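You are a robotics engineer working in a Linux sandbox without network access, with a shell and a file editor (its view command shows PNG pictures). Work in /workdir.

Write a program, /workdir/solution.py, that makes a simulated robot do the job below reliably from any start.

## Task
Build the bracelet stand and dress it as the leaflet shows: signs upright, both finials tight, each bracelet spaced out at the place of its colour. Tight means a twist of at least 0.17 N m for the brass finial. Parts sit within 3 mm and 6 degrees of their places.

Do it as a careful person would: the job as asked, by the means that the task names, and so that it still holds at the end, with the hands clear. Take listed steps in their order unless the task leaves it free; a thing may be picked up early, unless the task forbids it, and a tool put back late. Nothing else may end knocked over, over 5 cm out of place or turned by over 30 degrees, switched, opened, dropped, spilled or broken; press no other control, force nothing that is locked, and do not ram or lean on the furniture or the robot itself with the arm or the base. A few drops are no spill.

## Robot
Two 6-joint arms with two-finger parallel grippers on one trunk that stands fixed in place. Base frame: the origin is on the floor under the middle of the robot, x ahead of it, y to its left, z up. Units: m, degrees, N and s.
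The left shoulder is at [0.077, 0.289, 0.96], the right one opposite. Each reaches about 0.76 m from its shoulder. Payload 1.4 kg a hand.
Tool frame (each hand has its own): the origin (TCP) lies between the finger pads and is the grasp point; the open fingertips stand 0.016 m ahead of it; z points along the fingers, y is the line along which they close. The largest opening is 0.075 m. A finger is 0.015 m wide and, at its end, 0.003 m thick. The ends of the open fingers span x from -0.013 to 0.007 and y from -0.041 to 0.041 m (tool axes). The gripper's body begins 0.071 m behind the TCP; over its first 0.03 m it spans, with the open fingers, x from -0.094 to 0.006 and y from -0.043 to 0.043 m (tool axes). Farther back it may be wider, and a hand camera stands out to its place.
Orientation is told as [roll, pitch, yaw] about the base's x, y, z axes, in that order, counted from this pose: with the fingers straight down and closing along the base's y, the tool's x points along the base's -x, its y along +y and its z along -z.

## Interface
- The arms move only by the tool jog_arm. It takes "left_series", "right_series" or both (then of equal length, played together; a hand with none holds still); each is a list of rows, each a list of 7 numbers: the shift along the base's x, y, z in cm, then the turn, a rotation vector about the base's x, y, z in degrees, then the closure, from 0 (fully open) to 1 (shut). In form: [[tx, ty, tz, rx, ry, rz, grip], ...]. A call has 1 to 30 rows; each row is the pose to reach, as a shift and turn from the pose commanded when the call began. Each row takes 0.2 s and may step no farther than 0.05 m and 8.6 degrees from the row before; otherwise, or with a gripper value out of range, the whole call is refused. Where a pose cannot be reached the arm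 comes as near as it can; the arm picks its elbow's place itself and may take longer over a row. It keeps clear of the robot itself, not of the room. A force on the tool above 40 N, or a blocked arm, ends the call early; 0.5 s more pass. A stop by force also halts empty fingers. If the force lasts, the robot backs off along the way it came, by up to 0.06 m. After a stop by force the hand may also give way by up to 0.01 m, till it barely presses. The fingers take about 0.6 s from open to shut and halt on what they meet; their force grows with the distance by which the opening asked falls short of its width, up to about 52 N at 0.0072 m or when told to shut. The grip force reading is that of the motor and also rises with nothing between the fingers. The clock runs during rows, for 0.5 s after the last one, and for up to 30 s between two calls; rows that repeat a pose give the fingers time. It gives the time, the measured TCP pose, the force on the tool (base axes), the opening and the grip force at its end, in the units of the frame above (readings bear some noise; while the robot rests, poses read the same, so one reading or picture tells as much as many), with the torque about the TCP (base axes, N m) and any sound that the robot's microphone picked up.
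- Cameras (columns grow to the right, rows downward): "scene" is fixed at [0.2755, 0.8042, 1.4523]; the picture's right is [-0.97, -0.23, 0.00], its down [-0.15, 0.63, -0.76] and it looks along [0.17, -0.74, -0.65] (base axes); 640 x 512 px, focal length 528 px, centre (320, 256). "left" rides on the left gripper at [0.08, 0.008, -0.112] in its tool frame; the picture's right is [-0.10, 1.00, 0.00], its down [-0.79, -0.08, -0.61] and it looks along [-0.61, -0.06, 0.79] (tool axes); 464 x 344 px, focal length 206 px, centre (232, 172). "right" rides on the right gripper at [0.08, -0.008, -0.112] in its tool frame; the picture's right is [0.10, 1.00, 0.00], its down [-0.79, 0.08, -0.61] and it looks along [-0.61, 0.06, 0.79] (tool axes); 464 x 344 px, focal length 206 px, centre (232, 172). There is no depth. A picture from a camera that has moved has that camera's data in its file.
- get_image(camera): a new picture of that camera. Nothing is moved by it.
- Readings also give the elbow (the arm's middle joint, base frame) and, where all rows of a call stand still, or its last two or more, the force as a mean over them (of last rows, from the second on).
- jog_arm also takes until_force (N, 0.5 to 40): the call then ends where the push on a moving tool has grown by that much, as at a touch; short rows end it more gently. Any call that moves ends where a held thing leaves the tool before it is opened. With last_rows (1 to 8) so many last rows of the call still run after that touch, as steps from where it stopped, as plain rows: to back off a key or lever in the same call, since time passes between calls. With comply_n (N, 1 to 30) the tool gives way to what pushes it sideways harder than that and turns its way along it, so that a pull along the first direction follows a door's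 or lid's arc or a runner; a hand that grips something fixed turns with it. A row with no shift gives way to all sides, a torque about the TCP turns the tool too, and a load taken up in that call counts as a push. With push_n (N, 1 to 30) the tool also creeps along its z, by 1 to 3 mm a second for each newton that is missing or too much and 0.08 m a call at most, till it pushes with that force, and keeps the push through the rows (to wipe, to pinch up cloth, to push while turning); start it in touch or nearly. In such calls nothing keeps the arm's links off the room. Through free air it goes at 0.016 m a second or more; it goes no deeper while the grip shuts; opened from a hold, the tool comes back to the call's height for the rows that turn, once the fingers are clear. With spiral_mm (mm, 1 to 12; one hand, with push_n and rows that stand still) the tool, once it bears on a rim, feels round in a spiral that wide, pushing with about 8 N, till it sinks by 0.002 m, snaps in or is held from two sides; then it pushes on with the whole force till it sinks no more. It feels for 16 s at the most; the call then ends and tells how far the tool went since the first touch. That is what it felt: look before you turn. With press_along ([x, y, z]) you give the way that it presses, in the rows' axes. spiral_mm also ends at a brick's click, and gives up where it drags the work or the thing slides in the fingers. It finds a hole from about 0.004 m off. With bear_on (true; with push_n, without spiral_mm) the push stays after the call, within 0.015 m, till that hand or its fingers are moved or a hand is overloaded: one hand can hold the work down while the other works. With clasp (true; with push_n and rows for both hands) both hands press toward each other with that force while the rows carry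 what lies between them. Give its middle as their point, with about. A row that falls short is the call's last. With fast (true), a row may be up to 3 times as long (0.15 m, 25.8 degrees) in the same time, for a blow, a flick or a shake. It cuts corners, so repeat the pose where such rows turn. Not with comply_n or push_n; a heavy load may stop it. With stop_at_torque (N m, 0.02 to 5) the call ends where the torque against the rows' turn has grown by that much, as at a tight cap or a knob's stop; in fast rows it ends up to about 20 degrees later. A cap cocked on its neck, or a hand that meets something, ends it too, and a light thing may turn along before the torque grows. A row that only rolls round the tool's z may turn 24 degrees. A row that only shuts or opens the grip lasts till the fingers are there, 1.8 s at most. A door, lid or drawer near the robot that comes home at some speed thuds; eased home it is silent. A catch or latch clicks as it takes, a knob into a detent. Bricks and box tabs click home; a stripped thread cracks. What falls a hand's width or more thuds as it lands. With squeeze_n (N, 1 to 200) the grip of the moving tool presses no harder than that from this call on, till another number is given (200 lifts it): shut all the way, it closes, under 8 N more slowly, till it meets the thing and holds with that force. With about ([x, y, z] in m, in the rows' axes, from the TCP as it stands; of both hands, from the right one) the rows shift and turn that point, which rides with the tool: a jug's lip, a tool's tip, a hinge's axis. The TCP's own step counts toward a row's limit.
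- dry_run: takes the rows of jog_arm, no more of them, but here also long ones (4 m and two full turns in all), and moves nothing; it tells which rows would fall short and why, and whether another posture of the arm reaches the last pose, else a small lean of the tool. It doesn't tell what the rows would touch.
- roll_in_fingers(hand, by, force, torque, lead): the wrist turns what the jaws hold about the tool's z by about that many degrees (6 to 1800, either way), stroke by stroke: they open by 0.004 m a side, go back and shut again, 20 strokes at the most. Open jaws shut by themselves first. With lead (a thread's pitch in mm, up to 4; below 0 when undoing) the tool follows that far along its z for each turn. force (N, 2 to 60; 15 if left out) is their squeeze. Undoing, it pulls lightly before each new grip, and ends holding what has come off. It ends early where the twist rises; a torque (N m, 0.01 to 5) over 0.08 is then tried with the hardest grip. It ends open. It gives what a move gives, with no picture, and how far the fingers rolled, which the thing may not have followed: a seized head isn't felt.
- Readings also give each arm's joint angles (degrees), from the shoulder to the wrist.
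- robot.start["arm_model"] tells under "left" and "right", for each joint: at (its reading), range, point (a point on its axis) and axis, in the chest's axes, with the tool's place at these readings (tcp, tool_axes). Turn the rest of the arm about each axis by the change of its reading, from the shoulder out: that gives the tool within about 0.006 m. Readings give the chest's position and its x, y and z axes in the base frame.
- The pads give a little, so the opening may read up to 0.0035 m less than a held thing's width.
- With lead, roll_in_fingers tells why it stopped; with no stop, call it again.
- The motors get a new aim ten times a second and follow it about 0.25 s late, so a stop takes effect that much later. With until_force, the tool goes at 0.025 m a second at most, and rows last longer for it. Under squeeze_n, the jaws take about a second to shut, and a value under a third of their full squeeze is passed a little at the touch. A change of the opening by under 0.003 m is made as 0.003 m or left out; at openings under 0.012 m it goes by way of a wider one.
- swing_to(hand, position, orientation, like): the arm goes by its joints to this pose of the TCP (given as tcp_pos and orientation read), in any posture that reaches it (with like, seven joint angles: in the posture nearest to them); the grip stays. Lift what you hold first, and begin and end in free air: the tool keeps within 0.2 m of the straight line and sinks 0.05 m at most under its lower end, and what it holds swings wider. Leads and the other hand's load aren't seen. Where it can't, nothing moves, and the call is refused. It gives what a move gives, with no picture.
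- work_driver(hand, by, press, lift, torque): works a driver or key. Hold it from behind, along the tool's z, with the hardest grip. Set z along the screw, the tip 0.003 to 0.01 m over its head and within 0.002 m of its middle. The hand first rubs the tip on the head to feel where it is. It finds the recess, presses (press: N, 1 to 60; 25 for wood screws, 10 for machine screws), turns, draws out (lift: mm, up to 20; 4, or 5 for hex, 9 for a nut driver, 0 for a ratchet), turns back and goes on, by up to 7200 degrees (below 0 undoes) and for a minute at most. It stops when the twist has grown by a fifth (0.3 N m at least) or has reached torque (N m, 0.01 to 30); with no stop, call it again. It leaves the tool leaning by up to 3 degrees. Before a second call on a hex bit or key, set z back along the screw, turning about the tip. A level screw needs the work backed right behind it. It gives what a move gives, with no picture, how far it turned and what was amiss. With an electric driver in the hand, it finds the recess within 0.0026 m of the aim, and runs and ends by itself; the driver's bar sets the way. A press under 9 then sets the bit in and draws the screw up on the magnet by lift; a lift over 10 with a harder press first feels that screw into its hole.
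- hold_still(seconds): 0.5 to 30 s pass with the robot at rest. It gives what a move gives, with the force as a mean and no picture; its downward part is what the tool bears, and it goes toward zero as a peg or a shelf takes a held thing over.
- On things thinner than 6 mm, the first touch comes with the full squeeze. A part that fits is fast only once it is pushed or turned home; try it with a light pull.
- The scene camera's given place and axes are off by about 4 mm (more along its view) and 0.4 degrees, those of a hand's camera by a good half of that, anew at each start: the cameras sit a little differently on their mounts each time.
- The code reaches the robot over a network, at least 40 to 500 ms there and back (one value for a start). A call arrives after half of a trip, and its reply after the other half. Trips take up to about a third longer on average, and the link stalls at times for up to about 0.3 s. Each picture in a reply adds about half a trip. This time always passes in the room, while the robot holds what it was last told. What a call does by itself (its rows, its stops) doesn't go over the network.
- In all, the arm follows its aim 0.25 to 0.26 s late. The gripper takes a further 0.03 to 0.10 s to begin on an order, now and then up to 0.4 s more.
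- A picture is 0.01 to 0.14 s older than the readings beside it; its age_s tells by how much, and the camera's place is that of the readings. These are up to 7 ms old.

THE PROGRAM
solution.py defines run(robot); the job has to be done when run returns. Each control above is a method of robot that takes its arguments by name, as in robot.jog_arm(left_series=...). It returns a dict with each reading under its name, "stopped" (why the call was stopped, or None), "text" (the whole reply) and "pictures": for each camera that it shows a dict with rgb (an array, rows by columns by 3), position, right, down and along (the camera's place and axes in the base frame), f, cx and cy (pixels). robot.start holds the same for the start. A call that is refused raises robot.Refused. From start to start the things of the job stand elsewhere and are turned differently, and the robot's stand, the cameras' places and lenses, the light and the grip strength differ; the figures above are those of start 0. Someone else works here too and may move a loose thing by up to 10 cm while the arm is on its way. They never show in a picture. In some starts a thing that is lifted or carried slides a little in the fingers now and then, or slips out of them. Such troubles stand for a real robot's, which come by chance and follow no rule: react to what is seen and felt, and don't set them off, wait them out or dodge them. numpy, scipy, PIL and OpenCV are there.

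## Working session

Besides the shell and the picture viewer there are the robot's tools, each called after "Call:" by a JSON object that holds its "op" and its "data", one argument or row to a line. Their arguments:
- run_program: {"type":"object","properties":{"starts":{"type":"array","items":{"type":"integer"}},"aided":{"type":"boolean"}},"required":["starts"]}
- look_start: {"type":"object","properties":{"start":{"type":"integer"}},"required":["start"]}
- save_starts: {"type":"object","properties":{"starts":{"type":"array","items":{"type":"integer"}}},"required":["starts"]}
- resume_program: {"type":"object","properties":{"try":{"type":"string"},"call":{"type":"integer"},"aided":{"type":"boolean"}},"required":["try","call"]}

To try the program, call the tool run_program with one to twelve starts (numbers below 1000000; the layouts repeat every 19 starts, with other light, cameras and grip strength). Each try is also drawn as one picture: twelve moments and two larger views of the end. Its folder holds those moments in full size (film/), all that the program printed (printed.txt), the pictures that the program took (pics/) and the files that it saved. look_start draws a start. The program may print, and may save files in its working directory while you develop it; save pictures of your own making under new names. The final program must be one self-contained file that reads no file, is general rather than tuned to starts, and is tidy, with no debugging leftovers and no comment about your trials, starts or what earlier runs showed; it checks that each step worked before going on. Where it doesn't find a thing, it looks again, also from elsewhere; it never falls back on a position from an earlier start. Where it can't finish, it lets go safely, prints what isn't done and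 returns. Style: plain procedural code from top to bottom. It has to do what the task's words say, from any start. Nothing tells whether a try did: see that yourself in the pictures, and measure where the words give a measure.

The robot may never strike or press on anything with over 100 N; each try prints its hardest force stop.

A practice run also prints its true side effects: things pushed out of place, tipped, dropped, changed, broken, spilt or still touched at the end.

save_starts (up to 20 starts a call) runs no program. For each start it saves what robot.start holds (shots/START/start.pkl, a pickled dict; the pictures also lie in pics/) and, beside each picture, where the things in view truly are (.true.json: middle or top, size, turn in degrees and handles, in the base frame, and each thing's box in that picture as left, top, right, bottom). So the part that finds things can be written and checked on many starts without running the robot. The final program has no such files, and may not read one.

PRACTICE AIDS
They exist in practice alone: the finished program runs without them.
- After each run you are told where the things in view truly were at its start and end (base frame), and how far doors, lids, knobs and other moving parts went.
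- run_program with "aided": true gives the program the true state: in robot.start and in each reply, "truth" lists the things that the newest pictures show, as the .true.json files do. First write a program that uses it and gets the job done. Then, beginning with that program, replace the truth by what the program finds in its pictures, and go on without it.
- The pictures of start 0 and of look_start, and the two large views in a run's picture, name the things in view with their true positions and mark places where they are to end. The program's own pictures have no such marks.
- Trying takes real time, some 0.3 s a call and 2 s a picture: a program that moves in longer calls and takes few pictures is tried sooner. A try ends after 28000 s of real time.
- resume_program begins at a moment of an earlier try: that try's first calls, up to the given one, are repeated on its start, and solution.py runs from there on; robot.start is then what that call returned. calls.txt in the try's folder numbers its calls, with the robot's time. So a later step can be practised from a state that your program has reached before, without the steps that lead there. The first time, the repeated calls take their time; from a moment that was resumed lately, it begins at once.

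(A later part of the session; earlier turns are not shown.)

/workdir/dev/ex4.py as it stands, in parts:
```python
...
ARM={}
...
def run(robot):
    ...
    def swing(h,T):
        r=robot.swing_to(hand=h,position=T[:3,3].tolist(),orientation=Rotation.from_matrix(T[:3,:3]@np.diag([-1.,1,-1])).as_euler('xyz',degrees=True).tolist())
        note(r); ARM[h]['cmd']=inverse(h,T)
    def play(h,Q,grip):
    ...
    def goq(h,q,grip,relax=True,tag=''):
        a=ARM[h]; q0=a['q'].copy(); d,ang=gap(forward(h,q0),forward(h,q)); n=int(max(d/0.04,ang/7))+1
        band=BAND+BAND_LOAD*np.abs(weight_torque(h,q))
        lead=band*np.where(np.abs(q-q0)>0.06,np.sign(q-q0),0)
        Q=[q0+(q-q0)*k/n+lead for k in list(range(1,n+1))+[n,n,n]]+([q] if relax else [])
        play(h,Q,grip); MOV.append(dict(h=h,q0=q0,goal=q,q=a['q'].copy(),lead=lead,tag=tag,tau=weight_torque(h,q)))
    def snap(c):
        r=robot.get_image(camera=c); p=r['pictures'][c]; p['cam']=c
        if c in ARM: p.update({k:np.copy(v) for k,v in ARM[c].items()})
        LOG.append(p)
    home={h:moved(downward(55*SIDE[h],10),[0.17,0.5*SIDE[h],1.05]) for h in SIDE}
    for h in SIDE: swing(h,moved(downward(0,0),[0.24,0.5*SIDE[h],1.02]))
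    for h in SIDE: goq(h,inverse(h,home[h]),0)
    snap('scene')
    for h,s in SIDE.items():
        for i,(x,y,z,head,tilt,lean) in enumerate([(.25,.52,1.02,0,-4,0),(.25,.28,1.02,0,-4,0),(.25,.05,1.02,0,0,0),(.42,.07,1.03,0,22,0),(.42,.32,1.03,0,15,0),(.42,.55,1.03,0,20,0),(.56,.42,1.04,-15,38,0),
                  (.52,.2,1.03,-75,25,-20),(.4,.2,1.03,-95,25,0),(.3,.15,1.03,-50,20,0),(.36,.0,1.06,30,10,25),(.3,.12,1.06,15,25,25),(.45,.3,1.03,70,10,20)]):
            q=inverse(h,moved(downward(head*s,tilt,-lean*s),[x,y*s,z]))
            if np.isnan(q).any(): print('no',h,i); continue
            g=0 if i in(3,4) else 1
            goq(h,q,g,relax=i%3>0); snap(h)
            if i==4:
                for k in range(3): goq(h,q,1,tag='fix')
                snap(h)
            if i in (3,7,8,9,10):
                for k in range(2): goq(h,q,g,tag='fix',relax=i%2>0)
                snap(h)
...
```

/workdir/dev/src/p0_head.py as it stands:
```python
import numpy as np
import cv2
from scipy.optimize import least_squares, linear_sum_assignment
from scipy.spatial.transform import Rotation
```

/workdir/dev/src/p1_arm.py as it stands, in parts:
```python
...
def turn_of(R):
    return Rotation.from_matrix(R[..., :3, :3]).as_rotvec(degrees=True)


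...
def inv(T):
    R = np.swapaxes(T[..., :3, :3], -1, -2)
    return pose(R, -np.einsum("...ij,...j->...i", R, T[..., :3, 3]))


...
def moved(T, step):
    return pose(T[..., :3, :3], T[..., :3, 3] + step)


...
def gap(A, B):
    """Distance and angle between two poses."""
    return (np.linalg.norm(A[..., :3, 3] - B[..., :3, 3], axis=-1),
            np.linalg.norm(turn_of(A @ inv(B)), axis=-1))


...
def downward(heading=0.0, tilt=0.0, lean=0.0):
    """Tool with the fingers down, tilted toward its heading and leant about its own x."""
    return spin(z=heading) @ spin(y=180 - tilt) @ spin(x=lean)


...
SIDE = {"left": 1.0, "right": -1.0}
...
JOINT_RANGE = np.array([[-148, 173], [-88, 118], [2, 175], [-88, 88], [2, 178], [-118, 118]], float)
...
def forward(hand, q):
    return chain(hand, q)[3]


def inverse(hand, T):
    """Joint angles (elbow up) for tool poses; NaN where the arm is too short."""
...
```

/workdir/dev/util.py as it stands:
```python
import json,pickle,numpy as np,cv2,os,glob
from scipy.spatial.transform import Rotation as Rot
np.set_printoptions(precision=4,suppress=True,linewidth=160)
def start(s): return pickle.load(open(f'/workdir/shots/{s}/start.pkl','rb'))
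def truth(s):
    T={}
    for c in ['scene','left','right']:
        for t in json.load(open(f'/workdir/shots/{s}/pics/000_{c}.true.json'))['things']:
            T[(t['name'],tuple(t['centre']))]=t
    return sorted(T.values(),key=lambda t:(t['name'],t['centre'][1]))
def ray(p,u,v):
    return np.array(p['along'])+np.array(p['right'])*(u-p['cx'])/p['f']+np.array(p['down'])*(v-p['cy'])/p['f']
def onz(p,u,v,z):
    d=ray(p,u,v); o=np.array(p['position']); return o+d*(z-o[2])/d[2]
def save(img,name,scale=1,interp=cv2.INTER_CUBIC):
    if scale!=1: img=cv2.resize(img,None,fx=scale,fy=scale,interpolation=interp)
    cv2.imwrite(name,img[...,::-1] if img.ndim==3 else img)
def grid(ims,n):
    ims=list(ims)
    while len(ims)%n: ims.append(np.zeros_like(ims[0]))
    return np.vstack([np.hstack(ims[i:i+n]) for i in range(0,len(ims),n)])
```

```bash
cd /workdir && python - <<'E'
s=open('dev/ex4.py').read()
a=s.index("        for i,(x,y,z,head,tilt,lean) in enumerate"); b=s.index("            q=inverse(h,moved(downward(head*s")
s=s[:a]+"""        for i,(x,y,z,head,tilt,lean) in enumerate([(.25,.52,1.0,0,2,0),(.25,.28,1.0,0,2,0),(.25,.05,1.0,0,4,0),(.42,.07,1.03,0,22,0),(.42,.32,1.03,0,15,0),(.42,.55,1.03,0,20,0),(.56,.42,1.04,-15,38,0),
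                  (.52,.2,1.03,-75,25,-20),(.4,.2,1.03,-90,25,-10),(.3,.15,1.03,-50,20,0),(.36,.0,1.03,20,25,20),(.3,.12,1.06,0,35,0),(.45,.3,1.03,70,10,20)]):
"""+s[b:]
s=s.replace("downward(head*s,tilt,-lean*s)","downward(head*s,tilt,lean*s)").replace("if np.isnan(q).any():","if not ((q>JOINT_RANGE[:,0]+2)&(q<JOINT_RANGE[:,1]-2)).all():")
s=s.replace("for h in SIDE: swing(h,moved(downward(0,0),[0.24,0.5*SIDE[h],1.02]))","for h in SIDE: swing(h,moved(downward(0,5),[0.24,0.5*SIDE[h],1.01]))")
open('dev/ex4.py','w').write(s)
E
cat dev/src/p0_head.py dev/src/p1_arm.py dev/ex4.py > solution.py; cat > /tmp/t1.py <<'E'
exec(open('/workdir/dev/src/p0_head.py').read()+open('/workdir/dev/src/p1_arm.py').read())
np.set_printoptions(precision=1,suppress=True,linewidth=170)
for h,s in SIDE.items():
  print(inverse(h,moved(downward(55*SIDE[h],10),[0.17,0.5*SIDE[h],1.05])))
  for (x,y,z,head,tilt,lean) in [(.25,.52,1.0,0,2,0),(.25,.28,1.0,0,2,0),(.25,.05,1.0,0,4,0),(.42,.07,1.03,0,22,0),(.42,.32,1.03,0,15,0),(.42,.55,1.03,0,20,0),(.56,.42,1.04,-15,38,0),
                  (.52,.2,1.03,-75,25,-20),(.4,.2,1.03,-90,25,-10),(.3,.15,1.03,-50,20,0),(.36,.0,1.03,20,25,20),(.3,.12,1.06,0,35,0),(.45,.3,1.03,70,10,20)]:
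    T=moved(downward(head*s,tilt,lean*s),[x,y*s,z]); print(inverse(h,T))
E
python /tmp/t1.py
```

```text
[-60.8  -6.9  94.   82.9  89.   -5.7]
[-44.    9.6  89.3  79.7  88.6 -43.9]
[  5.   -9.8 108.6  79.1  90.2   5. ]
[48.4 13.2 84.7 79.5 93.  48.3]
[ 34.2  28.6  56.9  76.  102.2  32.2]
[-3.2 16.8 73.1 75.2 89.2 -3.1]
[-36.   35.   46.3  82.2  78.4 -34.3]
[-17.6  37.1  45.9  63.6  70.7 -26.7]
[ 12.7  23.4  68.5  58.4  78.9 -54.9]
[ 12.8   6.6  86.7  70.4  68.4 -71.9]
[ 31.   -5.1  97.8  68.3  83.6 -17.9]
[ 44.9  12.2  83.2  55.3 102.4  57.2]
[ 44.9  -8.9  97.3  65.3 113.9  39.2]
[-5.8 10.2 84.4 63.1 89.9 62.5]
[-60.8  -6.9  94.   82.9  89.   -5.7]
[-44.    9.6  89.3  79.7  88.6 -43.9]
[  5.   -9.8 108.6  79.1  90.2   5. ]
[48.4 13.2 84.7 79.5 93.  48.3]
[ 34.2  28.6  56.9  76.  102.2  32.2]
[-3.2 16.8 73.1 75.2 89.2 -3.1]
[-36.   35.   46.3  82.2  78.4 -34.3]
[-17.6  37.1  45.9  63.6  70.7 -26.7]
[ 12.7  23.4  68.5  58.4  78.9 -54.9]
[ 12.8   6.6  86.7  70.4  68.4 -71.9]
[ 31.   -5.1  97.8  68.3  83.6 -17.9]
[ 44.9  12.2  83.2  55.3 102.4  57.2]
[ 44.9  -8.9  97.3  65.3 113.9  39.2]
[-5.8 10.2 84.4 63.1 89.9 62.5]
```

Call:
{"op": "run_program", "data": {
  "starts": [0,1,2],
  "aided": true
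}}

```text
start 0: the program ran to its end; ended at 151 s after 97 calls; force stops 0; side effects: none; picture: runs/010_start0/film.png
truly, at the start (base frame, m): weighted stand base middle [0.494, -0.024, 0.754], turned -90.0 degrees; short oak post middle [0.605, 0.15, 0.809], turned -90.0 degrees; square brass collar middle [0.349, 0.079, 0.744], turned -104.0 degrees; velvet bar middle [0.489, 0.331, 0.763], turned 101.0 degrees; tall oak post middle [0.605, 0.21, 0.852], turned -90.0 degrees; square brass collar middle [0.734, 0.279, 0.744], turned -11.0 degrees; velvet bar middle [0.502, -0.278, 0.763], turned 101.0 degrees; sign plate middle [0.61, -0.295, 0.773], turned -90.0 degrees; sign plate middle [0.65, -0.295, 0.773], turned -90.0 degrees; sign plate middle [0.57, -0.295, 0.773], turned -90.0 degrees; wide laced bracelet middle [0.398, -0.386, 0.778], turned -87.0 degrees; wide laced bracelet middle [0.307, 0.161, 0.75], turned 171.0 degrees; wide laced bracelet middle [0.385, 0.274, 0.778], turned -90.0 degrees; wide laced bracelet middle [0.377, -0.189, 0.75], turned -69.0 degrees; wide laced bracelet middle [0.385, 0.226, 0.778], turned -90.0 degrees; wide laced bracelet middle [0.375, 0.412, 0.75], turned 70.0 degrees
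truly, at the end (base frame, m): weighted stand base middle [0.494, -0.024, 0.754], turned -90.0 degrees; short oak post middle [0.605, 0.15, 0.809], turned -90.0 degrees; square brass collar middle [0.349, 0.079, 0.744], turned -104.0 degrees; velvet bar middle [0.489, 0.331, 0.763], turned 101.0 degrees; tall oak post middle [0.605, 0.21, 0.852], turned -90.0 degrees; square brass collar middle [0.734, 0.279, 0.744], turned -11.0 degrees; velvet bar middle [0.502, -0.278, 0.763], turned 101.0 degrees; sign plate middle [0.61, -0.295, 0.773], turned -90.0 degrees; sign plate middle [0.65, -0.295, 0.773], turned -90.0 degrees; sign plate middle [0.57, -0.295, 0.773], turned -90.0 degrees; wide laced bracelet middle [0.398, -0.386, 0.778], turned -87.0 degrees; wide laced bracelet middle [0.307, 0.161, 0.75], turned 171.0 degrees; wide laced bracelet middle [0.385, 0.274, 0.778], turned -90.0 degrees; wide laced bracelet middle [0.377, -0.189, 0.75], turned -69.0 degrees; wide laced bracelet middle [0.385, 0.226, 0.778], turned -90.0 degrees; wide laced bracelet middle [0.375, 0.412, 0.75], turned 70.0 degrees

start 1: the program ran to its end; ended at 152 s after 97 calls; force stops 0; side effects: none; picture: runs/010_start1/film.png
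truly, at the start (base frame, m): weighted stand base middle [0.469, -0.025, 0.754], turned 80.0 degrees; short oak post middle [0.505, 0.2, 0.809], turned -90.0 degrees; square brass collar middle [0.582, 0.15, 0.744], turned 129.0 degrees; velvet bar middle [0.401, 0.306, 0.763], turned -90.0 degrees; tall oak post middle [0.505, 0.26, 0.852], turned -90.0 degrees; square brass collar middle [0.563, 0.307, 0.744], turned 179.0 degrees; velvet bar middle [0.39, -0.308, 0.763], turned -90.0 degrees; sign plate middle [0.51, -0.245, 0.773], turned -90.0 degrees; sign plate middle [0.55, -0.245, 0.773], turned -90.0 degrees; sign plate middle [0.47, -0.245, 0.773], turned -90.0 degrees; wide laced bracelet middle [0.276, -0.363, 0.778], turned -103.0 degrees; wide laced bracelet middle [0.251, 0.143, 0.75], turned 166.0 degrees; wide laced bracelet middle [0.297, 0.334, 0.778], turned -87.0 degrees; wide laced bracelet middle [0.285, -0.052, 0.75], turned -156.0 degrees; wide laced bracelet middle [0.299, 0.286, 0.778], turned -87.0 degrees; wide laced bracelet middle [0.264, 0.472, 0.75], turned 96.0 degrees
truly, at the end (base frame, m): weighted stand base middle [0.469, -0.025, 0.754], turned 80.0 degrees; short oak post middle [0.505, 0.2, 0.809], turned -90.0 degrees; square brass collar middle [0.582, 0.15, 0.744], turned 129.0 degrees; velvet bar middle [0.401, 0.306, 0.763], turned -90.0 degrees; tall oak post middle [0.505, 0.26, 0.852], turned -90.0 degrees; square brass collar middle [0.563, 0.307, 0.744], turned 179.0 degrees; velvet bar middle [0.39, -0.308, 0.763], turned -90.0 degrees; sign plate middle [0.51, -0.245, 0.773], turned -90.0 degrees; sign plate middle [0.55, -0.245, 0.773], turned -90.0 degrees; sign plate middle [0.47, -0.245, 0.773],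 turned -90.0 degrees; wide laced bracelet middle [0.276, -0.363, 0.778], turned -103.0 degrees; wide laced bracelet middle [0.251, 0.143, 0.75], turned 166.0 degrees; wide laced bracelet middle [0.297, 0.334, 0.778], turned -87.0 degrees; wide laced bracelet middle [0.285, -0.052, 0.75], turned -156.0 degrees; wide laced bracelet middle [0.299, 0.286, 0.778], turned -87.0 degrees; wide laced bracelet middle [0.264, 0.472, 0.75], turned 96.0 degrees

start 2: the program ran to its end; ended at 131 s after 97 calls; force stops 0; side effects: none; picture: runs/010_start2/film.png
truly, at the start (base frame, m): weighted stand base middle [0.457, -0.031, 0.754], turned 83.0 degrees; short oak post middle [0.505, 0.2, 0.809], turned -90.0 degrees; square brass collar middle [0.694, 0.235, 0.744], turned -108.0 degrees; velvet bar middle [0.627, 0.359, 0.763], turned -171.0 degrees; tall oak post middle [0.505, 0.26, 0.852], turned -90.0 degrees; square brass collar middle [0.547, 0.467, 0.744], turned -67.0 degrees; velvet bar middle [0.402, -0.306, 0.763], turned -90.0 degrees; sign plate middle [0.51, -0.245, 0.773], turned -90.0 degrees; sign plate middle [0.55, -0.245, 0.773], turned -90.0 degrees; sign plate middle [0.47, -0.245, 0.773], turned -90.0 degrees; wide laced bracelet middle [0.346, -0.324, 0.772], turned 0.0 degrees; wide laced bracelet middle [0.337, 0.153, 0.75], turned -175.0 degrees; wide laced bracelet middle [0.377, 0.34, 0.778], turned -86.0 degrees; wide laced bracelet middle [0.26, -0.148, 0.75], turned 33.0 degrees; wide laced bracelet middle [0.242, 0.155, 0.75], turned 82.0 degrees; wide laced bracelet middle [0.24, 0.404, 0.75], turned 161.0 degrees
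truly, at the end (base frame, m): weighted stand base middle [0.457, -0.031, 0.754], turned 83.0 degrees; short oak post middle [0.505, 0.2, 0.809], turned -90.0 degrees; square brass collar middle [0.694, 0.235, 0.744], turned -108.0 degrees; velvet bar middle [0.627, 0.359, 0.763], turned -171.0 degrees; tall oak post middle [0.505, 0.26, 0.852], turned -90.0 degrees; square brass collar middle [0.547, 0.467, 0.744], turned -67.0 degrees; velvet bar middle [0.402, -0.306, 0.763], turned -90.0 degrees; sign plate middle [0.51, -0.245, 0.773], turned -90.0 degrees; sign plate middle [0.55, -0.245, 0.773], turned -90.0 degrees; sign plate middle [0.47, -0.245, 0.773], turned -90.0 degrees; wide laced bracelet middle [0.346, -0.324, 0.772], turned 0.0 degrees; wide laced bracelet middle [0.337, 0.153, 0.75], turned -175.0 degrees; wide laced bracelet middle [0.377, 0.34, 0.778], turned -86.0 degrees; wide laced bracelet middle [0.26, -0.148, 0.75], turned 33.0 degrees; wide laced bracelet middle [0.242, 0.155, 0.75], turned 82.0 degrees; wide laced bracelet middle [0.24, 0.404, 0.75], turned 161.0 degrees
```

```bash
cd /workdir && ls runs/ && ls runs/010_start0 && cat runs/010_start0/printed.txt | head; cd dev && cat > /tmp/v.py <<'E'
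import sys; sys.path.insert(0,'/workdir/dev')
from util import *
L,M=pickle.load(open('/workdir/runs/010_start0/log.pkl','rb'))
print(len(L),len(M),L[1].keys())
ims=[p['rgb'] for p in L if p['cam']=='left']
save(grid([i[::-1,::-1] for i in ims[:16]],4),'/tmp/a.png',1)
E
python /tmp/v.py
```

```text
002_start4
003_start0
004_start2
005_start0
005_start17
006_start0
007_start4
008_start4
009_start0
009_start15
009_start16
009_start7
010_start0
010_start1
010_start2
calls.txt
film
film.png
log.pkl
pics
printed.txt
solution.py
39 56 dict_keys(['position', 'right', 'down', 'along', 'f', 'cx', 'cy', 'age_s', 'rgb', 'cam', 'q', 'way', 'cmd', 'w'])
```

View /tmp/a.png

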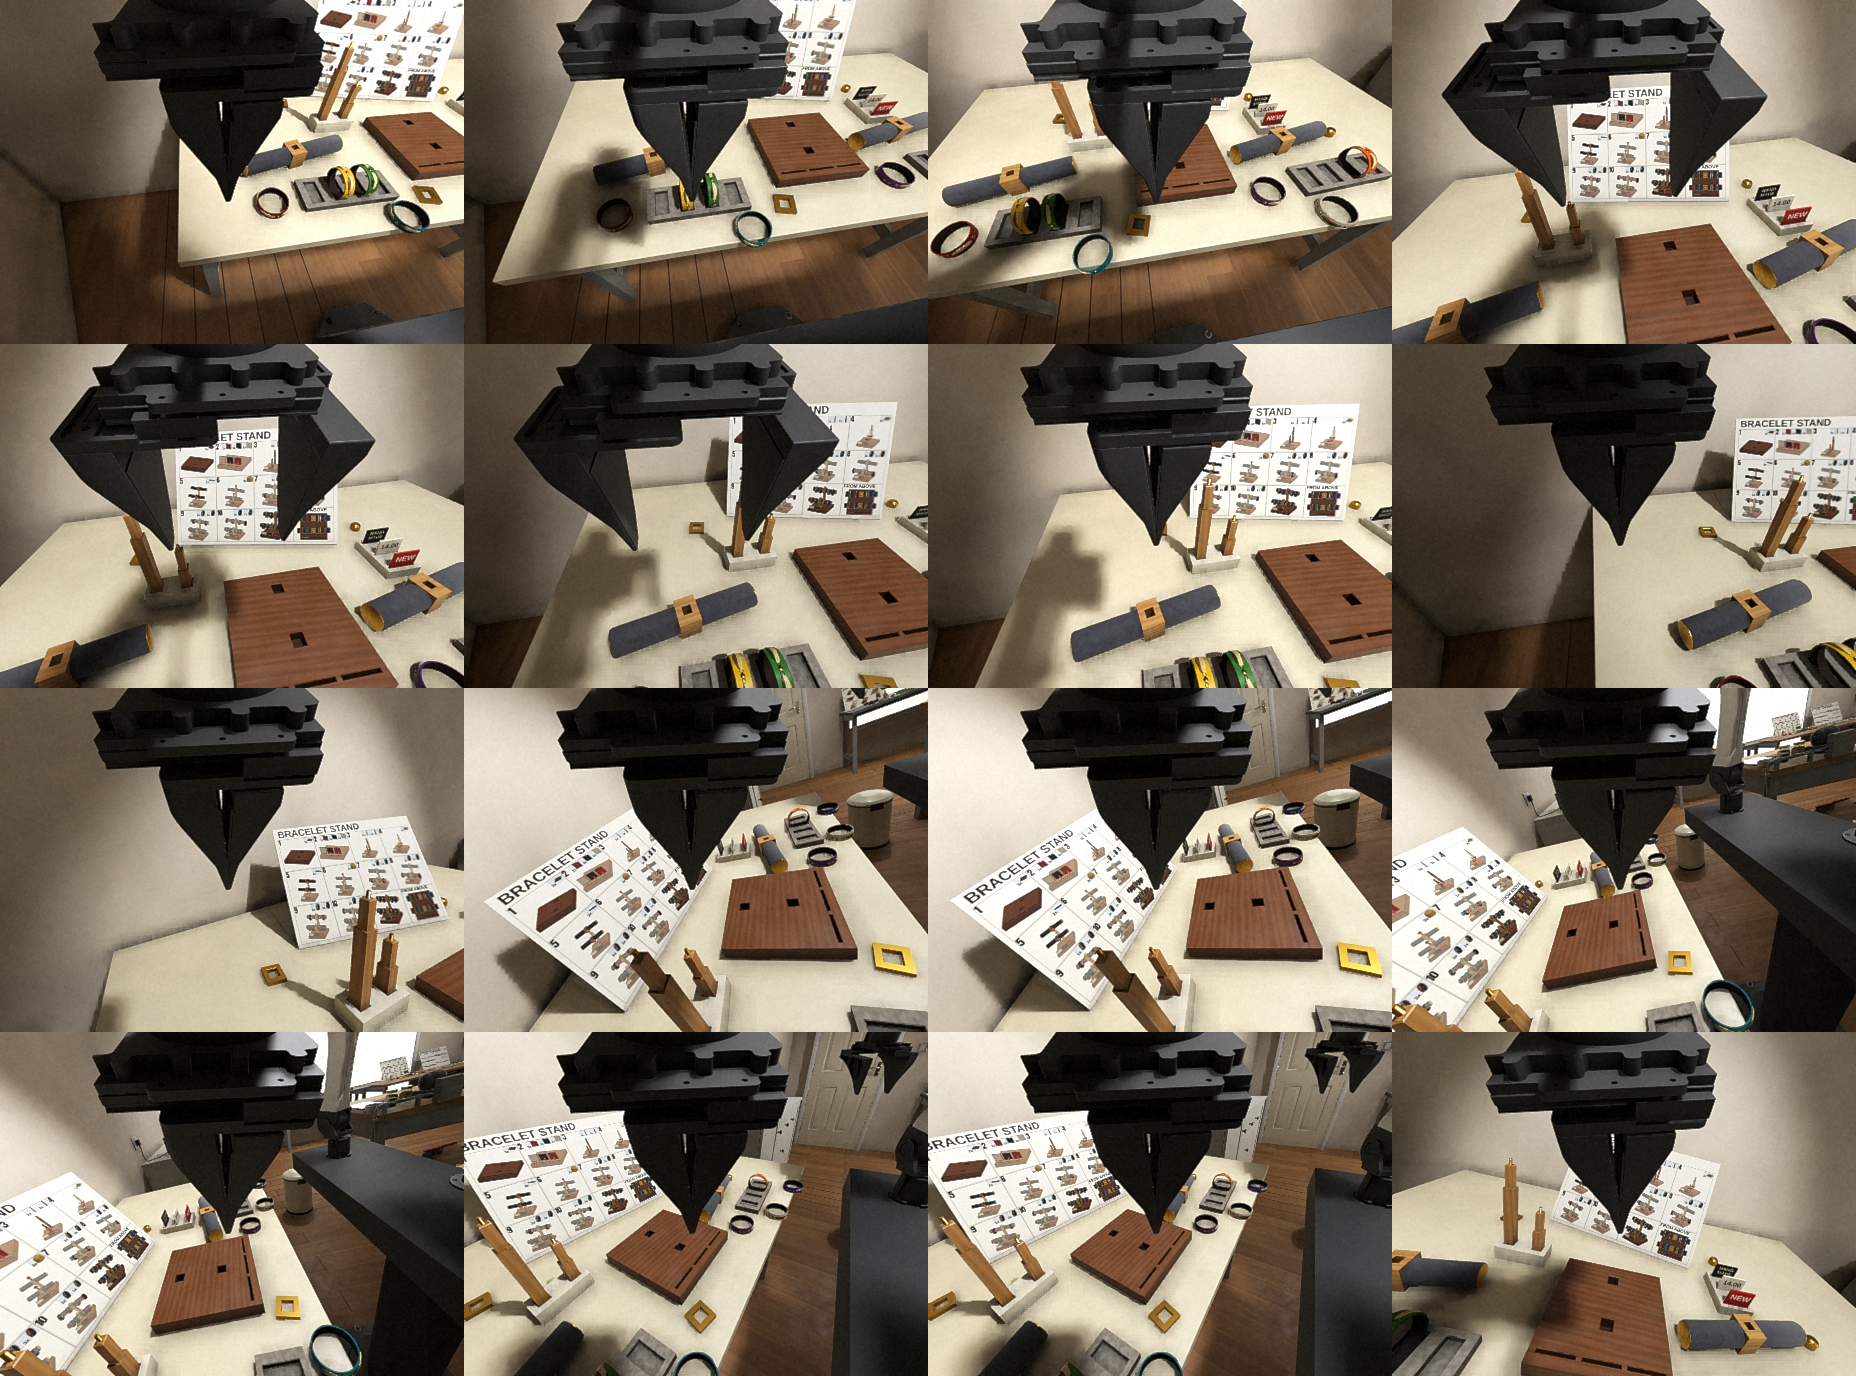

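```bash
cd /workdir/dev && cat > /tmp/v.py <<'E'
import sys; sys.path.insert(0,'/workdir/dev')
from util import *
exec(open('/workdir/dev/src/p0_head.py').read()+open('/workdir/dev/src/p1_arm.py').read())
np.set_printoptions(precision=2,suppress=True,linewidth=170)
for s in (0,1):
  L,M=pickle.load(open(f'/workdir/runs/010_start{s}/log.pkl','rb'))
  for m in M[:28]:
    d,a=gap(forward(m['h'],m['q']),forward(m['h'],m['goal']))
    print(m['h'][0],m['tag'].ljust(3),'lead',m['lead'],'err',m['q']-m['goal'],'%.1fmm %.2f'%(d*1000,a), 'tau',m['tau'][1:5])
  print()
E
python /tmp/v.py
```

```text
l     lead [-0.5  -1.1   1.09  0.93  0.7   0.95] err [-0.14  0.1   0.01  0.2  -0.04 -0.44] 1.1mm 0.42 tau [-3.87 -4.86 -0.21 -0.01]
r     lead [-0.5  -1.1  -1.09  0.93  0.7   0.95] err [-0.14 -0.37  0.18  0.2  -0.11 -0.04] 2.1mm 0.13 tau [-3.87 -4.86 -0.21 -0.01]
l     lead [ 0.5   1.31 -1.09 -0.9  -0.7  -0.95] err [ 0.16  0.24  0.29 -0.39 -0.14  0.06] 2.9mm 0.23 tau [-6.23 -4.86 -0.03 -0.01]
l     lead [ 0.5  -1.06  1.09 -0.91  0.7   0.95] err [ 0.16 -0.06  0.66 -0.29  0.07 -0.14] 2.9mm 0.43 tau [-3.48 -4.87 -0.04  0.  ]
l     lead [ 0.5   1.36 -1.09  0.91  0.7   0.95] err [ 0.29  0.62 -0.45  0.48  0.04  0.22] 2.0mm 0.64 tau [-6.76 -4.88 -0.06  0.02]
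l     lead [-0.5   1.55 -1.1  -0.96  0.71 -0.95] err [-0.33 -0.06  1.   -0.85 -0.04 -0.2 ] 4.7mm 0.19 tau [-8.93 -4.99 -0.39  0.07]
l fix lead [ 0.5   0.   -1.1   0.96  0.    0.95] err [-0.08 -0.12  0.2  -0.24 -0.06 -0.11] 0.6mm 0.14 tau [-8.93 -4.99 -0.39  0.07]
l fix lead [ 0.5   1.55 -1.1   0.96  0.    0.95] err [-0.03  0.28  0.17  0.   -0.05  0.07] 2.8mm 0.45 tau [-8.93 -4.99 -0.39  0.07]
l     lead [-0.5  -1.42  1.1  -0.95 -0.7  -0.95] err [-0.23 -0.23  0.78 -0.35  0.   -0.03] 2.9mm 0.28 tau [-7.4  -5.02 -0.32 -0.  ]
l fix lead [ 0.5   1.42 -1.1   0.95  0.    0.  ] err [-0.09  0.07  0.07  0.05  0.01  0.  ] 1.1mm 0.22 tau [-7.4  -5.02 -0.32 -0.  ]
l fix lead [ 0.5  -1.42 -1.1   0.    0.    0.  ] err [ 0.13  0.07  0.04  0.1  -0.01 -0.07] 1.1mm 0.28 tau [-7.4  -5.02 -0.32 -0.  ]
l fix lead [-0.5  -1.42  0.   -0.95  0.    0.95] err [ 0.07  0.    0.12 -0.22  0.01  0.07] 0.9mm 0.10 tau [-7.4  -5.02 -0.32 -0.  ]
l     lead [-0.5   1.61 -1.09  0.95 -0.71 -0.95] err [-0.43  0.39 -0.16  0.27  0.16  0.06] 4.4mm 0.75 tau [-9.56 -4.83 -0.35 -0.06]
l     lead [ 0.5   1.67 -1.11 -1.   -0.71  0.95] err [ 0.35 -0.42  0.89 -0.67 -0.06  0.1 ] 3.4mm 0.36 tau [-10.17  -5.2   -0.67  -0.09]
l     lead [ 0.5  -1.53  1.12 -0.99  0.71 -0.95] err [-0.1   0.48 -0.12  0.26 -0.19 -0.18] 3.4mm 0.60 tau [-8.62 -5.35 -0.61 -0.06]
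l fix lead [ 0.5  -1.53  1.12 -0.99  0.71  0.95] err [-0.14  0.44 -0.16  0.36 -0.03 -0.08] 3.3mm 0.62 tau [-8.62 -5.35 -0.61 -0.06]
l fix lead [ 0.5  -1.53  1.12 -0.99  0.    0.95] err [ 0.07  0.27  0.26 -0.06  0.05  0.16] 3.6mm 0.50 tau [-8.62 -5.35 -0.61 -0.06]
l     lead [ 0.5  -1.29  1.11  0.95 -0.72 -0.95] err [-0.01  0.08  0.35 -0.33 -0.03 -0.05] 2.0mm 0.10 tau [-6.05 -5.11 -0.34 -0.12]
l fix lead [ 0.   -1.29 -1.11  0.95  0.    0.  ] err [ 0.03 -0.01  0.25 -0.25  0.01  0.03] 1.0mm 0.00 tau [-6.05 -5.11 -0.34 -0.12]
l fix lead [ 0.    0.   -1.11  0.95  0.    0.  ] err [ 0.01  0.08 -0.25  0.27 -0.03 -0.03] 0.6mm 0.10 tau [-6.05 -5.11 -0.34 -0.12]
l     lead [ 0.5  -1.15  1.11 -0.96  0.71  0.95] err [-0.23 -0.13  0.26 -0.1  -0.08 -0.22] 1.3mm 0.00 tau [-4.43 -5.16 -0.4  -0.03]
l fix lead [ 0.5   1.15 -1.11  0.96  0.71  0.95] err [-0.14  0.54 -0.32  0.2   0.02 -0.08] 1.6mm 0.42 tau [-4.43 -5.16 -0.4  -0.03]
l fix lead [ 0.5  -1.15  1.11 -0.96  0.    0.95] err [-0.17  0.43 -0.28  0.17 -0.02 -0.1 ] 1.3mm 0.32 tau [-4.43 -5.16 -0.4  -0.03]
l     lead [ 0.5   1.39 -1.13 -0.99  0.71  0.95] err [-0.3   0.32  0.41 -0.34 -0.31 -0.33] 4.4mm 0.49 tau [-7.14 -5.4  -0.6   0.06]
l fix lead [ 0.5  -1.39 -1.13  0.99  0.71  0.95] err [ 0.01  0.27  0.22 -0.22  0.03 -0.28] 2.9mm 0.43 tau [-7.14 -5.4  -0.6   0.06]
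l fix lead [ 0.   -1.39 -1.13  0.99  0.    0.95] err [-0.1   0.15  0.16 -0.17 -0.02  0.06] 1.8mm 0.20 tau [-7.14 -5.4  -0.6   0.06]
l     lead [ 0.   -1.1   1.11  0.98  0.72 -0.95] err [ 0.   -0.67  0.23  0.37  0.09  0.3 ] 3.5mm 0.34 tau [-3.93 -5.21 -0.53  0.12]
l     lead [-0.5   1.35 -1.12 -0.97 -0.7   0.95] err [-0.45  0.76 -0.55  0.37 -0.15 -0.22] 3.7mm 0.61 tau [-6.72 -5.25 -0.47 -0.  ]

l     lead [-0.5  -1.1   1.09  0.93  0.7   0.95] err [-0.11 -0.4   0.61 -0.11  0.06 -0.31] 2.4mm 0.23 tau [-3.87 -4.86 -0.21 -0.01]
r     lead [-0.5  -1.1   1.09  0.93  0.7   0.95] err [-0.09 -0.16  0.36  0.13 -0.23  0.2 ] 2.2mm 0.49 tau [-3.87 -4.86 -0.21 -0.01]
l     lead [ 0.5   1.31 -1.09 -0.9  -0.7  -0.95] err [ 0.15  0.33 -0.12 -0.   -0.5  -0.06] 2.7mm 0.58 tau [-6.23 -4.86 -0.03 -0.01]
l     lead [ 0.5  -1.06  1.09 -0.91  0.7   0.95] err [ 0.3  -0.34  0.68 -0.95 -0.16 -0.2 ] 2.7mm 0.81 tau [-3.48 -4.87 -0.04  0.  ]
l     lead [ 0.5   1.36 -1.09  0.91  0.7   0.95] err [ 0.22  0.67  0.51  0.01 -0.15 -0.22] 5.9mm 1.28 tau [-6.76 -4.88 -0.06  0.02]
l     lead [-0.5   1.55 -1.1  -0.96  0.71 -0.95] err [-0.39  0.92 -0.08 -0.58  0.2   0.06] 7.6mm 0.59 tau [-8.93 -4.99 -0.39  0.07]
l fix lead [ 0.5  -1.55  1.1   0.96 -0.71 -0.95] err [-0.08  0.77  0.18 -0.22  0.02 -0.11] 6.4mm 0.76 tau [-8.93 -4.99 -0.39  0.07]
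l fix lead [ 0.5  -1.55 -1.1   0.96  0.    0.95] err [-0.08  0.68 -0.21  0.17  0.05  0.05] 4.0mm 0.64 tau [-8.93 -4.99 -0.39  0.07]
l     lead [-0.5  -1.42  1.1  -0.95 -0.7  -0.95] err [-0.21 -0.2   0.24 -0.54  0.07 -0.  ] 2.0mm 0.56 tau [-7.4  -5.02 -0.32 -0.  ]
l fix lead [ 0.5   1.42 -1.1   0.95 -0.7   0.  ] err [ 0.15  0.16  0.05  0.09  0.   -0.05] 1.5mm 0.36 tau [-7.4  -5.02 -0.32 -0.  ]
l fix lead [-0.5  -1.42  0.   -0.95  0.    0.  ] err [ 0.1   0.04  0.19 -0.03 -0.02 -0.1 ] 1.3mm 0.28 tau [-7.4  -5.02 -0.32 -0.  ]
l fix lead [-0.5   0.   -1.1   0.    0.    0.95] err [-0.05  0.02 -0.02 -0.1  -0.02 -0.04] 0.6mm 0.10 tau [-7.4  -5.02 -0.32 -0.  ]
l     lead [-0.5   1.61 -1.09  0.95 -0.71 -0.95] err [-0.49  1.15 -1.53  1.1   0.2   0.05] 4.8mm 0.96 tau [-9.56 -4.83 -0.35 -0.06]
l     lead [ 0.5   1.67  1.11 -1.   -0.71  0.95] err [ 0.66  2.98 -3.12  2.75 -0.04  0.18] 13.7mm 2.73 tau [-10.17  -5.2   -0.67  -0.09]
l     lead [ 0.5  -1.53  1.12 -0.99  0.71 -0.95] err [ 0.33  0.53 -0.91  0.69  0.14  0.15] 2.4mm 0.36 tau [-8.62 -5.35 -0.61 -0.06]
l fix lead [-0.5  -1.53  1.12 -0.99 -0.71 -0.95] err [ 0.2   0.44 -0.04  0.19  0.08  0.13] 3.9mm 0.62 tau [-8.62 -5.35 -0.61 -0.06]
l fix lead [-0.5  -1.53  0.   -0.99 -0.71 -0.95] err [0.08 0.22 0.32 0.04 0.21 0.08] 3.8mm 0.61 tau [-8.62 -5.35 -0.61 -0.06]
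l     lead [ 0.   -1.29  1.11  0.95 -0.72 -0.95] err [ 0.12 -0.75  0.94 -0.36  0.36  0.57] 3.1mm 0.54 tau [-6.05 -5.11 -0.34 -0.12]
l fix lead [-0.5   1.29 -1.11  0.95 -0.72 -0.95] err [-0.17  0.25  0.51 -0.13 -0.03  0.05] 4.2mm 0.67 tau [-6.05 -5.11 -0.34 -0.12]
l fix lead [ 0.5  -1.29 -1.11  0.95  0.    0.  ] err [ 0.23 -0.34  0.38  0.08  0.    0.16] 2.7mm 0.20 tau [-6.05 -5.11 -0.34 -0.12]
l     lead [ 0.5  -1.15  1.11 -0.96  0.71  0.95] err [ 0.08 -0.15 -0.02 -0.01 -0.1  -0.09] 1.0mm 0.28 tau [-4.43 -5.16 -0.4  -0.03]
l fix lead [-0.5   1.15  0.    0.    0.71  0.95] err [-0.18  0.59 -0.12  0.1  -0.16 -0.14] 2.4mm 0.57 tau [-4.43 -5.16 -0.4  -0.03]
l fix lead [ 0.5  -1.15  1.11 -0.96  0.71  0.95] err [ 0.05  0.27 -0.05  0.04 -0.15 -0.08] 1.2mm 0.32 tau [-4.43 -5.16 -0.4  -0.03]
l     lead [ 0.5   1.39 -1.13 -0.99  0.71  0.95] err [ 0.07  0.65  0.33 -0.59 -0.1  -0.13] 6.0mm 0.47 tau [-7.14 -5.4  -0.6   0.06]
l fix lead [-0.5  -1.39 -1.13  0.99  0.71  0.95] err [-0.23  0.15  0.03  0.18 -0.05  0.33] 2.1mm 0.60 tau [-7.14 -5.4  -0.6   0.06]
l fix lead [ 0.5  -1.39  0.   -0.99  0.   -0.95] err [ 0.41 -0.26  0.13 -0.19 -0.16  0.03] 3.8mm 0.59 tau [-7.14 -5.4  -0.6   0.06]
l     lead [-0.5  -1.1   1.11  0.98  0.72 -0.95] err [-0.42 -0.49 -0.49  0.63 -0.4  -0.16] 4.7mm 0.42 tau [-3.93 -5.21 -0.53  0.12]
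l     lead [-0.5   1.35 -1.12 -0.97 -0.7   0.95] err [-0.71 -0.31  1.43 -0.73 -0.05 -0.34] 7.3mm 0.55 tau [-6.72 -5.25 -0.47 -0.  ]
```

```bash
cd /workdir/dev && cat > /tmp/v.py <<'E'
import sys; sys.path.insert(0,'/workdir/dev')
from util import *
exec(open('/workdir/dev/src/p0_head.py').read()+open('/workdir/dev/src/p1_arm.py').read())
np.set_printoptions(precision=1,suppress=True,linewidth=200)
D=[pickle.load(open(f'/workdir/runs/010_start{s}/log.pkl','rb'))[1] for s in (0,1,2)]
for i in range(56):
  o=''
  for M in D:
    m=M[i]; A,B=forward(m['h'],m['q']),forward(m['h'],m['goal'])
    o+=' '.join('%5.1f'%v for v in 1000*(A[:3,3]-B[:3,3]))+' /'+' '.join('%4.1f'%v for v in turn_of(A@inv(B)))+'  | '
  if i<20 or i>27 and i<40: print(m['h'][0],m['tag'].ljust(3),o)
E
python /tmp/v.py; sed -n 1,14p ../runs/010_start1/calls.txt | cut -c1-400
```

```text
l      -1.0  -0.2  -0.4 /-0.2  0.2 -0.3  |  -1.7  -1.3  -1.1 /-0.0  0.1 -0.2  |  -0.9  -1.0   1.3 /-0.1 -0.0 -0.2  | 
r      -1.2   1.6   0.6 / 0.1 -0.1 -0.1  |  -0.5   1.9  -0.9 / 0.4 -0.1 -0.2  |  -0.2   2.0  -0.9 / 0.4  0.1  0.1  | 
l       1.4  -0.4  -2.5 /-0.2  0.0 -0.1  |   2.1  -1.0  -1.3 /-0.5 -0.2 -0.2  |   1.4  -0.1  -3.0 /-0.4  0.1 -0.2  | 
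l      -1.4  -0.1  -2.5 / 0.1  0.3 -0.3  |   1.0  -1.4  -2.1 /-0.2 -0.6 -0.5  |  -1.0  -1.5  -3.7 / 0.0 -0.2  0.2  | 
l      -1.1  -1.1  -1.2 / 0.5  0.4 -0.1  |  -2.3   0.3  -5.4 / 0.8  0.9 -0.5  |  -4.0   2.0  -8.3 / 1.0  0.9  0.1  | 
l       1.8   1.8  -3.9 / 0.1  0.1  0.1  |   5.0   0.8  -5.7 / 0.3  0.1  0.5  |   2.7   3.5  -2.2 / 0.2  0.2 -0.0  | 
l fix   0.5   0.3   0.0 /-0.1 -0.1 -0.0  |   1.4  -0.1  -6.2 / 0.5  0.6 -0.0  |   0.3   1.9  -1.5 / 0.1  0.3  0.1  | 
l fix  -0.1   0.1  -2.8 / 0.2  0.4  0.1  |   1.0   0.2  -3.9 / 0.4  0.5  0.1  |   1.7   0.4   1.4 /-0.4 -0.2  0.3  | 
l      -1.4   1.4  -2.1 /-0.0  0.2  0.2  |   1.2   1.6   0.3 / 0.1 -0.5  0.2  |  -1.7   2.6  -0.2 / 0.4 -0.0 -0.1  | 
l fix  -0.4   0.6  -0.8 /-0.0  0.2  0.1  |  -0.3  -0.9  -1.2 / 0.0  0.3 -0.2  |  -0.9   0.4  -1.5 / 0.2  0.4  0.5  | 
l fix  -0.4  -0.8  -0.6 / 0.0  0.2 -0.2  |  -0.4  -0.6  -1.1 / 0.0  0.2 -0.2  |   1.5   1.7  -0.2 / 0.2 -0.5 -0.2  | 
l fix   0.6  -0.4  -0.5 /-0.0 -0.1 -0.0  |   0.5   0.3   0.0 /-0.0 -0.1 -0.0  |   0.9   0.5  -2.4 /-0.0  0.1  0.2  | 
l      -2.4   2.9  -2.3 /-0.2  0.5  0.5  |  -2.0   3.9  -2.0 /-0.3  0.7  0.6  |  -1.8   5.2  -2.8 / 0.1  0.2  0.1  | 
l       0.7  -3.3  -0.4 /-0.1 -0.2 -0.3  |   1.7  -5.9 -12.2 /-0.9  2.5 -0.5  |   3.5  -3.8  -1.8 /-0.1 -0.1 -0.3  | 
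l       0.1   0.3  -3.4 / 0.1  0.6 -0.2  |   0.1  -2.4   0.1 / 0.1  0.3 -0.1  |  -2.7   0.4  -2.5 / 0.3  0.5 -0.5  | 
l fix  -0.1   1.1  -3.1 / 0.1  0.6  0.0  |  -0.5  -1.4  -3.6 / 0.1  0.6 -0.1  |  -0.8  -0.2  -1.6 /-0.1  0.1  0.1  | 
l fix  -0.4  -0.4  -3.6 / 0.1  0.5  0.1  |  -0.9   0.1  -3.7 / 0.3  0.5  0.1  |  -0.7  -0.5  -1.7 / 0.1  0.0 -0.2  | 
l       0.3  -0.1  -2.0 / 0.0  0.1 -0.0  |  -2.9   0.9  -0.5 / 0.2  0.0  0.5  |  -1.8   1.5   0.8 / 0.1 -0.3 -0.2  | 
l fix   0.1  -0.2  -1.0 / 0.0  0.0  0.0  |  -0.6   1.1  -4.0 / 0.1  0.6  0.2  |  -0.7  -1.0  -1.7 / 0.1  0.5  0.2  | 
l fix  -0.2  -0.1   0.6 / 0.0  0.1 -0.0  |  -2.5  -0.9  -0.1 / 0.0  0.2 -0.1  |   0.1   1.3  -0.9 / 0.2  0.1 -0.1  | 
l       0.1  -2.9  -0.5 / 0.1  0.1  0.2  |  -1.1  -2.7  -1.3 /-0.2  0.1  0.5  |  -0.6  -0.1   0.4 / 0.3  0.1  0.2  | 
r       2.1  -0.7  -3.9 / 0.4  0.0  0.4  |   3.7  -1.3  -2.5 / 0.4  0.1  0.6  |   2.2   0.4  -1.4 / 0.3  0.2  0.4  | 
r       0.4   0.9   0.5 / 0.2 -0.2  0.2  |   2.6  -0.2   0.8 / 0.1 -0.3  0.0  |   1.0   1.2  -0.8 / 0.3 -0.1  0.2  | 
r      -3.4   0.3  -1.4 /-0.4  0.5  0.3  |   1.3  -0.9  -3.0 /-0.3  0.5 -0.2  |  -4.2  -0.2  -2.2 /-0.3  0.7  0.5  | 
r       5.0  -1.3  -1.7 / 0.3 -0.1 -0.3  |   1.4  -2.0  -3.7 /-0.3  0.4 -0.0  |   2.4  -2.2  -2.1 / 0.1 -0.2 -0.4  | 
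r fix   0.6  -1.2  -4.3 /-0.4  0.7 -0.0  |   0.0   0.4  -1.2 /-0.2  0.2 -0.1  |  -0.8  -1.5  -0.7 /-0.2  0.3 -0.2  | 
r fix   0.7   0.8   2.4 / 0.5 -0.5 -0.1  |   0.1   0.2  -1.3 /-0.3  0.2  0.1  |   2.0   0.9   5.4 / 0.6 -0.7  0.0  | 
r       1.8  -2.3  -1.6 /-0.2 -0.1 -0.1  |  -1.1  -2.3   0.0 /-0.1 -0.1  0.1  |   1.2  -2.7  -1.1 /-0.2  0.0 -0.6  | 
r fix   0.6  -0.2  -1.6 /-0.1  0.2 -0.0  |  -0.8   0.5  -0.1 / 0.1 -0.1 -0.3  |  -2.6   1.0  -0.9 / 0.1  0.5  0.1  | 
r fix  -0.4  -0.4  -0.3 /-0.1  0.1 -0.0  |  -0.5  -0.2  -2.2 /-0.0  0.3  0.3  |   1.7   0.3   0.6 / 0.0 -0.1  0.0  | 
r fix   1.0  -0.5   1.3 /-0.1 -0.3 -0.0  |  -0.4   0.9   0.8 / 0.1  0.1 -0.3  |   0.4   0.3  -0.7 / 0.1  0.3  0.0  | 
r      -1.7  -4.8  -2.8 / 0.0  0.3 -0.4  |  -2.3  -2.9  -5.2 / 0.2  0.7 -0.2  |  -2.2  -1.5  -2.6 / 0.1  0.5 -0.6  | 
1 1.7 s swing_to
2 3.5 s swing_to
3 6.9 s jog_arm
4 10.3 s jog_arm
5 10.5 s get_image
6 14.0 s jog_arm
7 14.2 s get_image
8 17.3 s jog_arm
9 17.5 s get_image
10 20.4 s jog_arm
11 20.7 s get_image
12 23.2 s jog_arm
13 23.4 s get_image
14 25.3 s jog_arm
```

```bash
cd /workdir && python - <<'E'
s=open('dev/ex4.py').read()
a=s.index("    home={h:")
s=s[:a]+'''    h='left'; R=[]
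    swing('right',moved(downward(0,5),[0.24,-0.5,1.01]))
    T=moved(downward(0,15),[0.42,0.3,0.97]); swing(h,T); q0=inverse(h,T)
    seq=[0]+list(np.arange(0.5,3.01,.1))+list(np.arange(2,-1.5,-.1))+list(np.arange(0,5,.3))+list(np.arange(3,-3,-.6))
    for d in seq:
        play(h,[q0+d*np.array([.5,1,1,1,.7,1])]*2,0); R.append((ARM[h]['cmd']-q0,ARM[h]['q']-q0))
    pickle.dump(R,open('log.pkl','wb'))
    for p in ([.35,-.024,.9],[.35,-.024,.775],[.40,-.024,.775],[.44,-.024,.775],[.48,-.024,.775],[.46,-.024,.775],[.44,-.024,.9]):
        goq(h,inverse(h,moved(downward(-30,10),p)),1)
'''
open('dev/ex5.py','w').write(s)
E
cat dev/src/p0_head.py dev/src/p1_arm.py dev/ex5.py > solution.py
```

```text
(no output)
```

Call:
{"op": "run_program", "data": {
  "starts": [0],
  "aided": true
}}

```text
start 0: the program ran to its end; ended at 122 s after 98 calls; force stops 0; side effects: none; picture: runs/011_start0/film.png
truly, at the start (base frame, m): weighted stand base middle [0.494, -0.024, 0.754], turned -90.0 degrees; short oak post middle [0.605, 0.15, 0.809], turned -90.0 degrees; square brass collar middle [0.349, 0.079, 0.744], turned -104.0 degrees; velvet bar middle [0.489, 0.331, 0.763], turned 101.0 degrees; tall oak post middle [0.605, 0.21, 0.852], turned -90.0 degrees; square brass collar middle [0.734, 0.279, 0.744], turned -11.0 degrees; velvet bar middle [0.502, -0.278, 0.763], turned 101.0 degrees; sign plate middle [0.61, -0.295, 0.773], turned -90.0 degrees; sign plate middle [0.65, -0.295, 0.773], turned -90.0 degrees; sign plate middle [0.57, -0.295, 0.773], turned -90.0 degrees; wide laced bracelet middle [0.398, -0.386, 0.778], turned -87.0 degrees; wide laced bracelet middle [0.307, 0.161, 0.75], turned 171.0 degrees; wide laced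 bracelet middle [0.385, 0.274, 0.778], turned -90.0 degrees; wide laced bracelet middle [0.377, -0.189, 0.75], turned -69.0 degrees; wide laced bracelet middle [0.385, 0.226, 0.778], turned -90.0 degrees; wide laced bracelet middle [0.375, 0.412, 0.75], turned 70.0 degrees
truly, at the end (base frame, m): weighted stand base middle [0.557, -0.022, 0.754], turned -88.0 degrees; short oak post middle [0.605, 0.15, 0.809], turned -90.0 degrees; square brass collar middle [0.349, 0.079, 0.744], turned -104.0 degrees; velvet bar middle [0.489, 0.331, 0.763], turned 101.0 degrees; tall oak post middle [0.605, 0.21, 0.852], turned -90.0 degrees; square brass collar middle [0.734, 0.279, 0.744], turned -11.0 degrees; velvet bar middle [0.502, -0.278, 0.763], turned 101.0 degrees; sign plate middle [0.61, -0.295, 0.773], turned -90.0 degrees; sign plate middle [0.65, -0.295, 0.773], turned -90.0 degrees; sign plate middle [0.57, -0.295, 0.773], turned -90.0 degrees; wide laced bracelet middle [0.398, -0.386, 0.778], turned -87.0 degrees; wide laced bracelet middle [0.307, 0.161, 0.75], turned 171.0 degrees; wide laced bracelet middle [0.385, 0.274, 0.778], turned -90.0 degrees; wide laced bracelet middle [0.377, -0.189, 0.75], turned -69.0 degrees; wide laced bracelet middle [0.385, 0.226, 0.778], turned -90.0 degrees; wide laced bracelet middle [0.375, 0.412, 0.75], turned 70.0 degrees
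```

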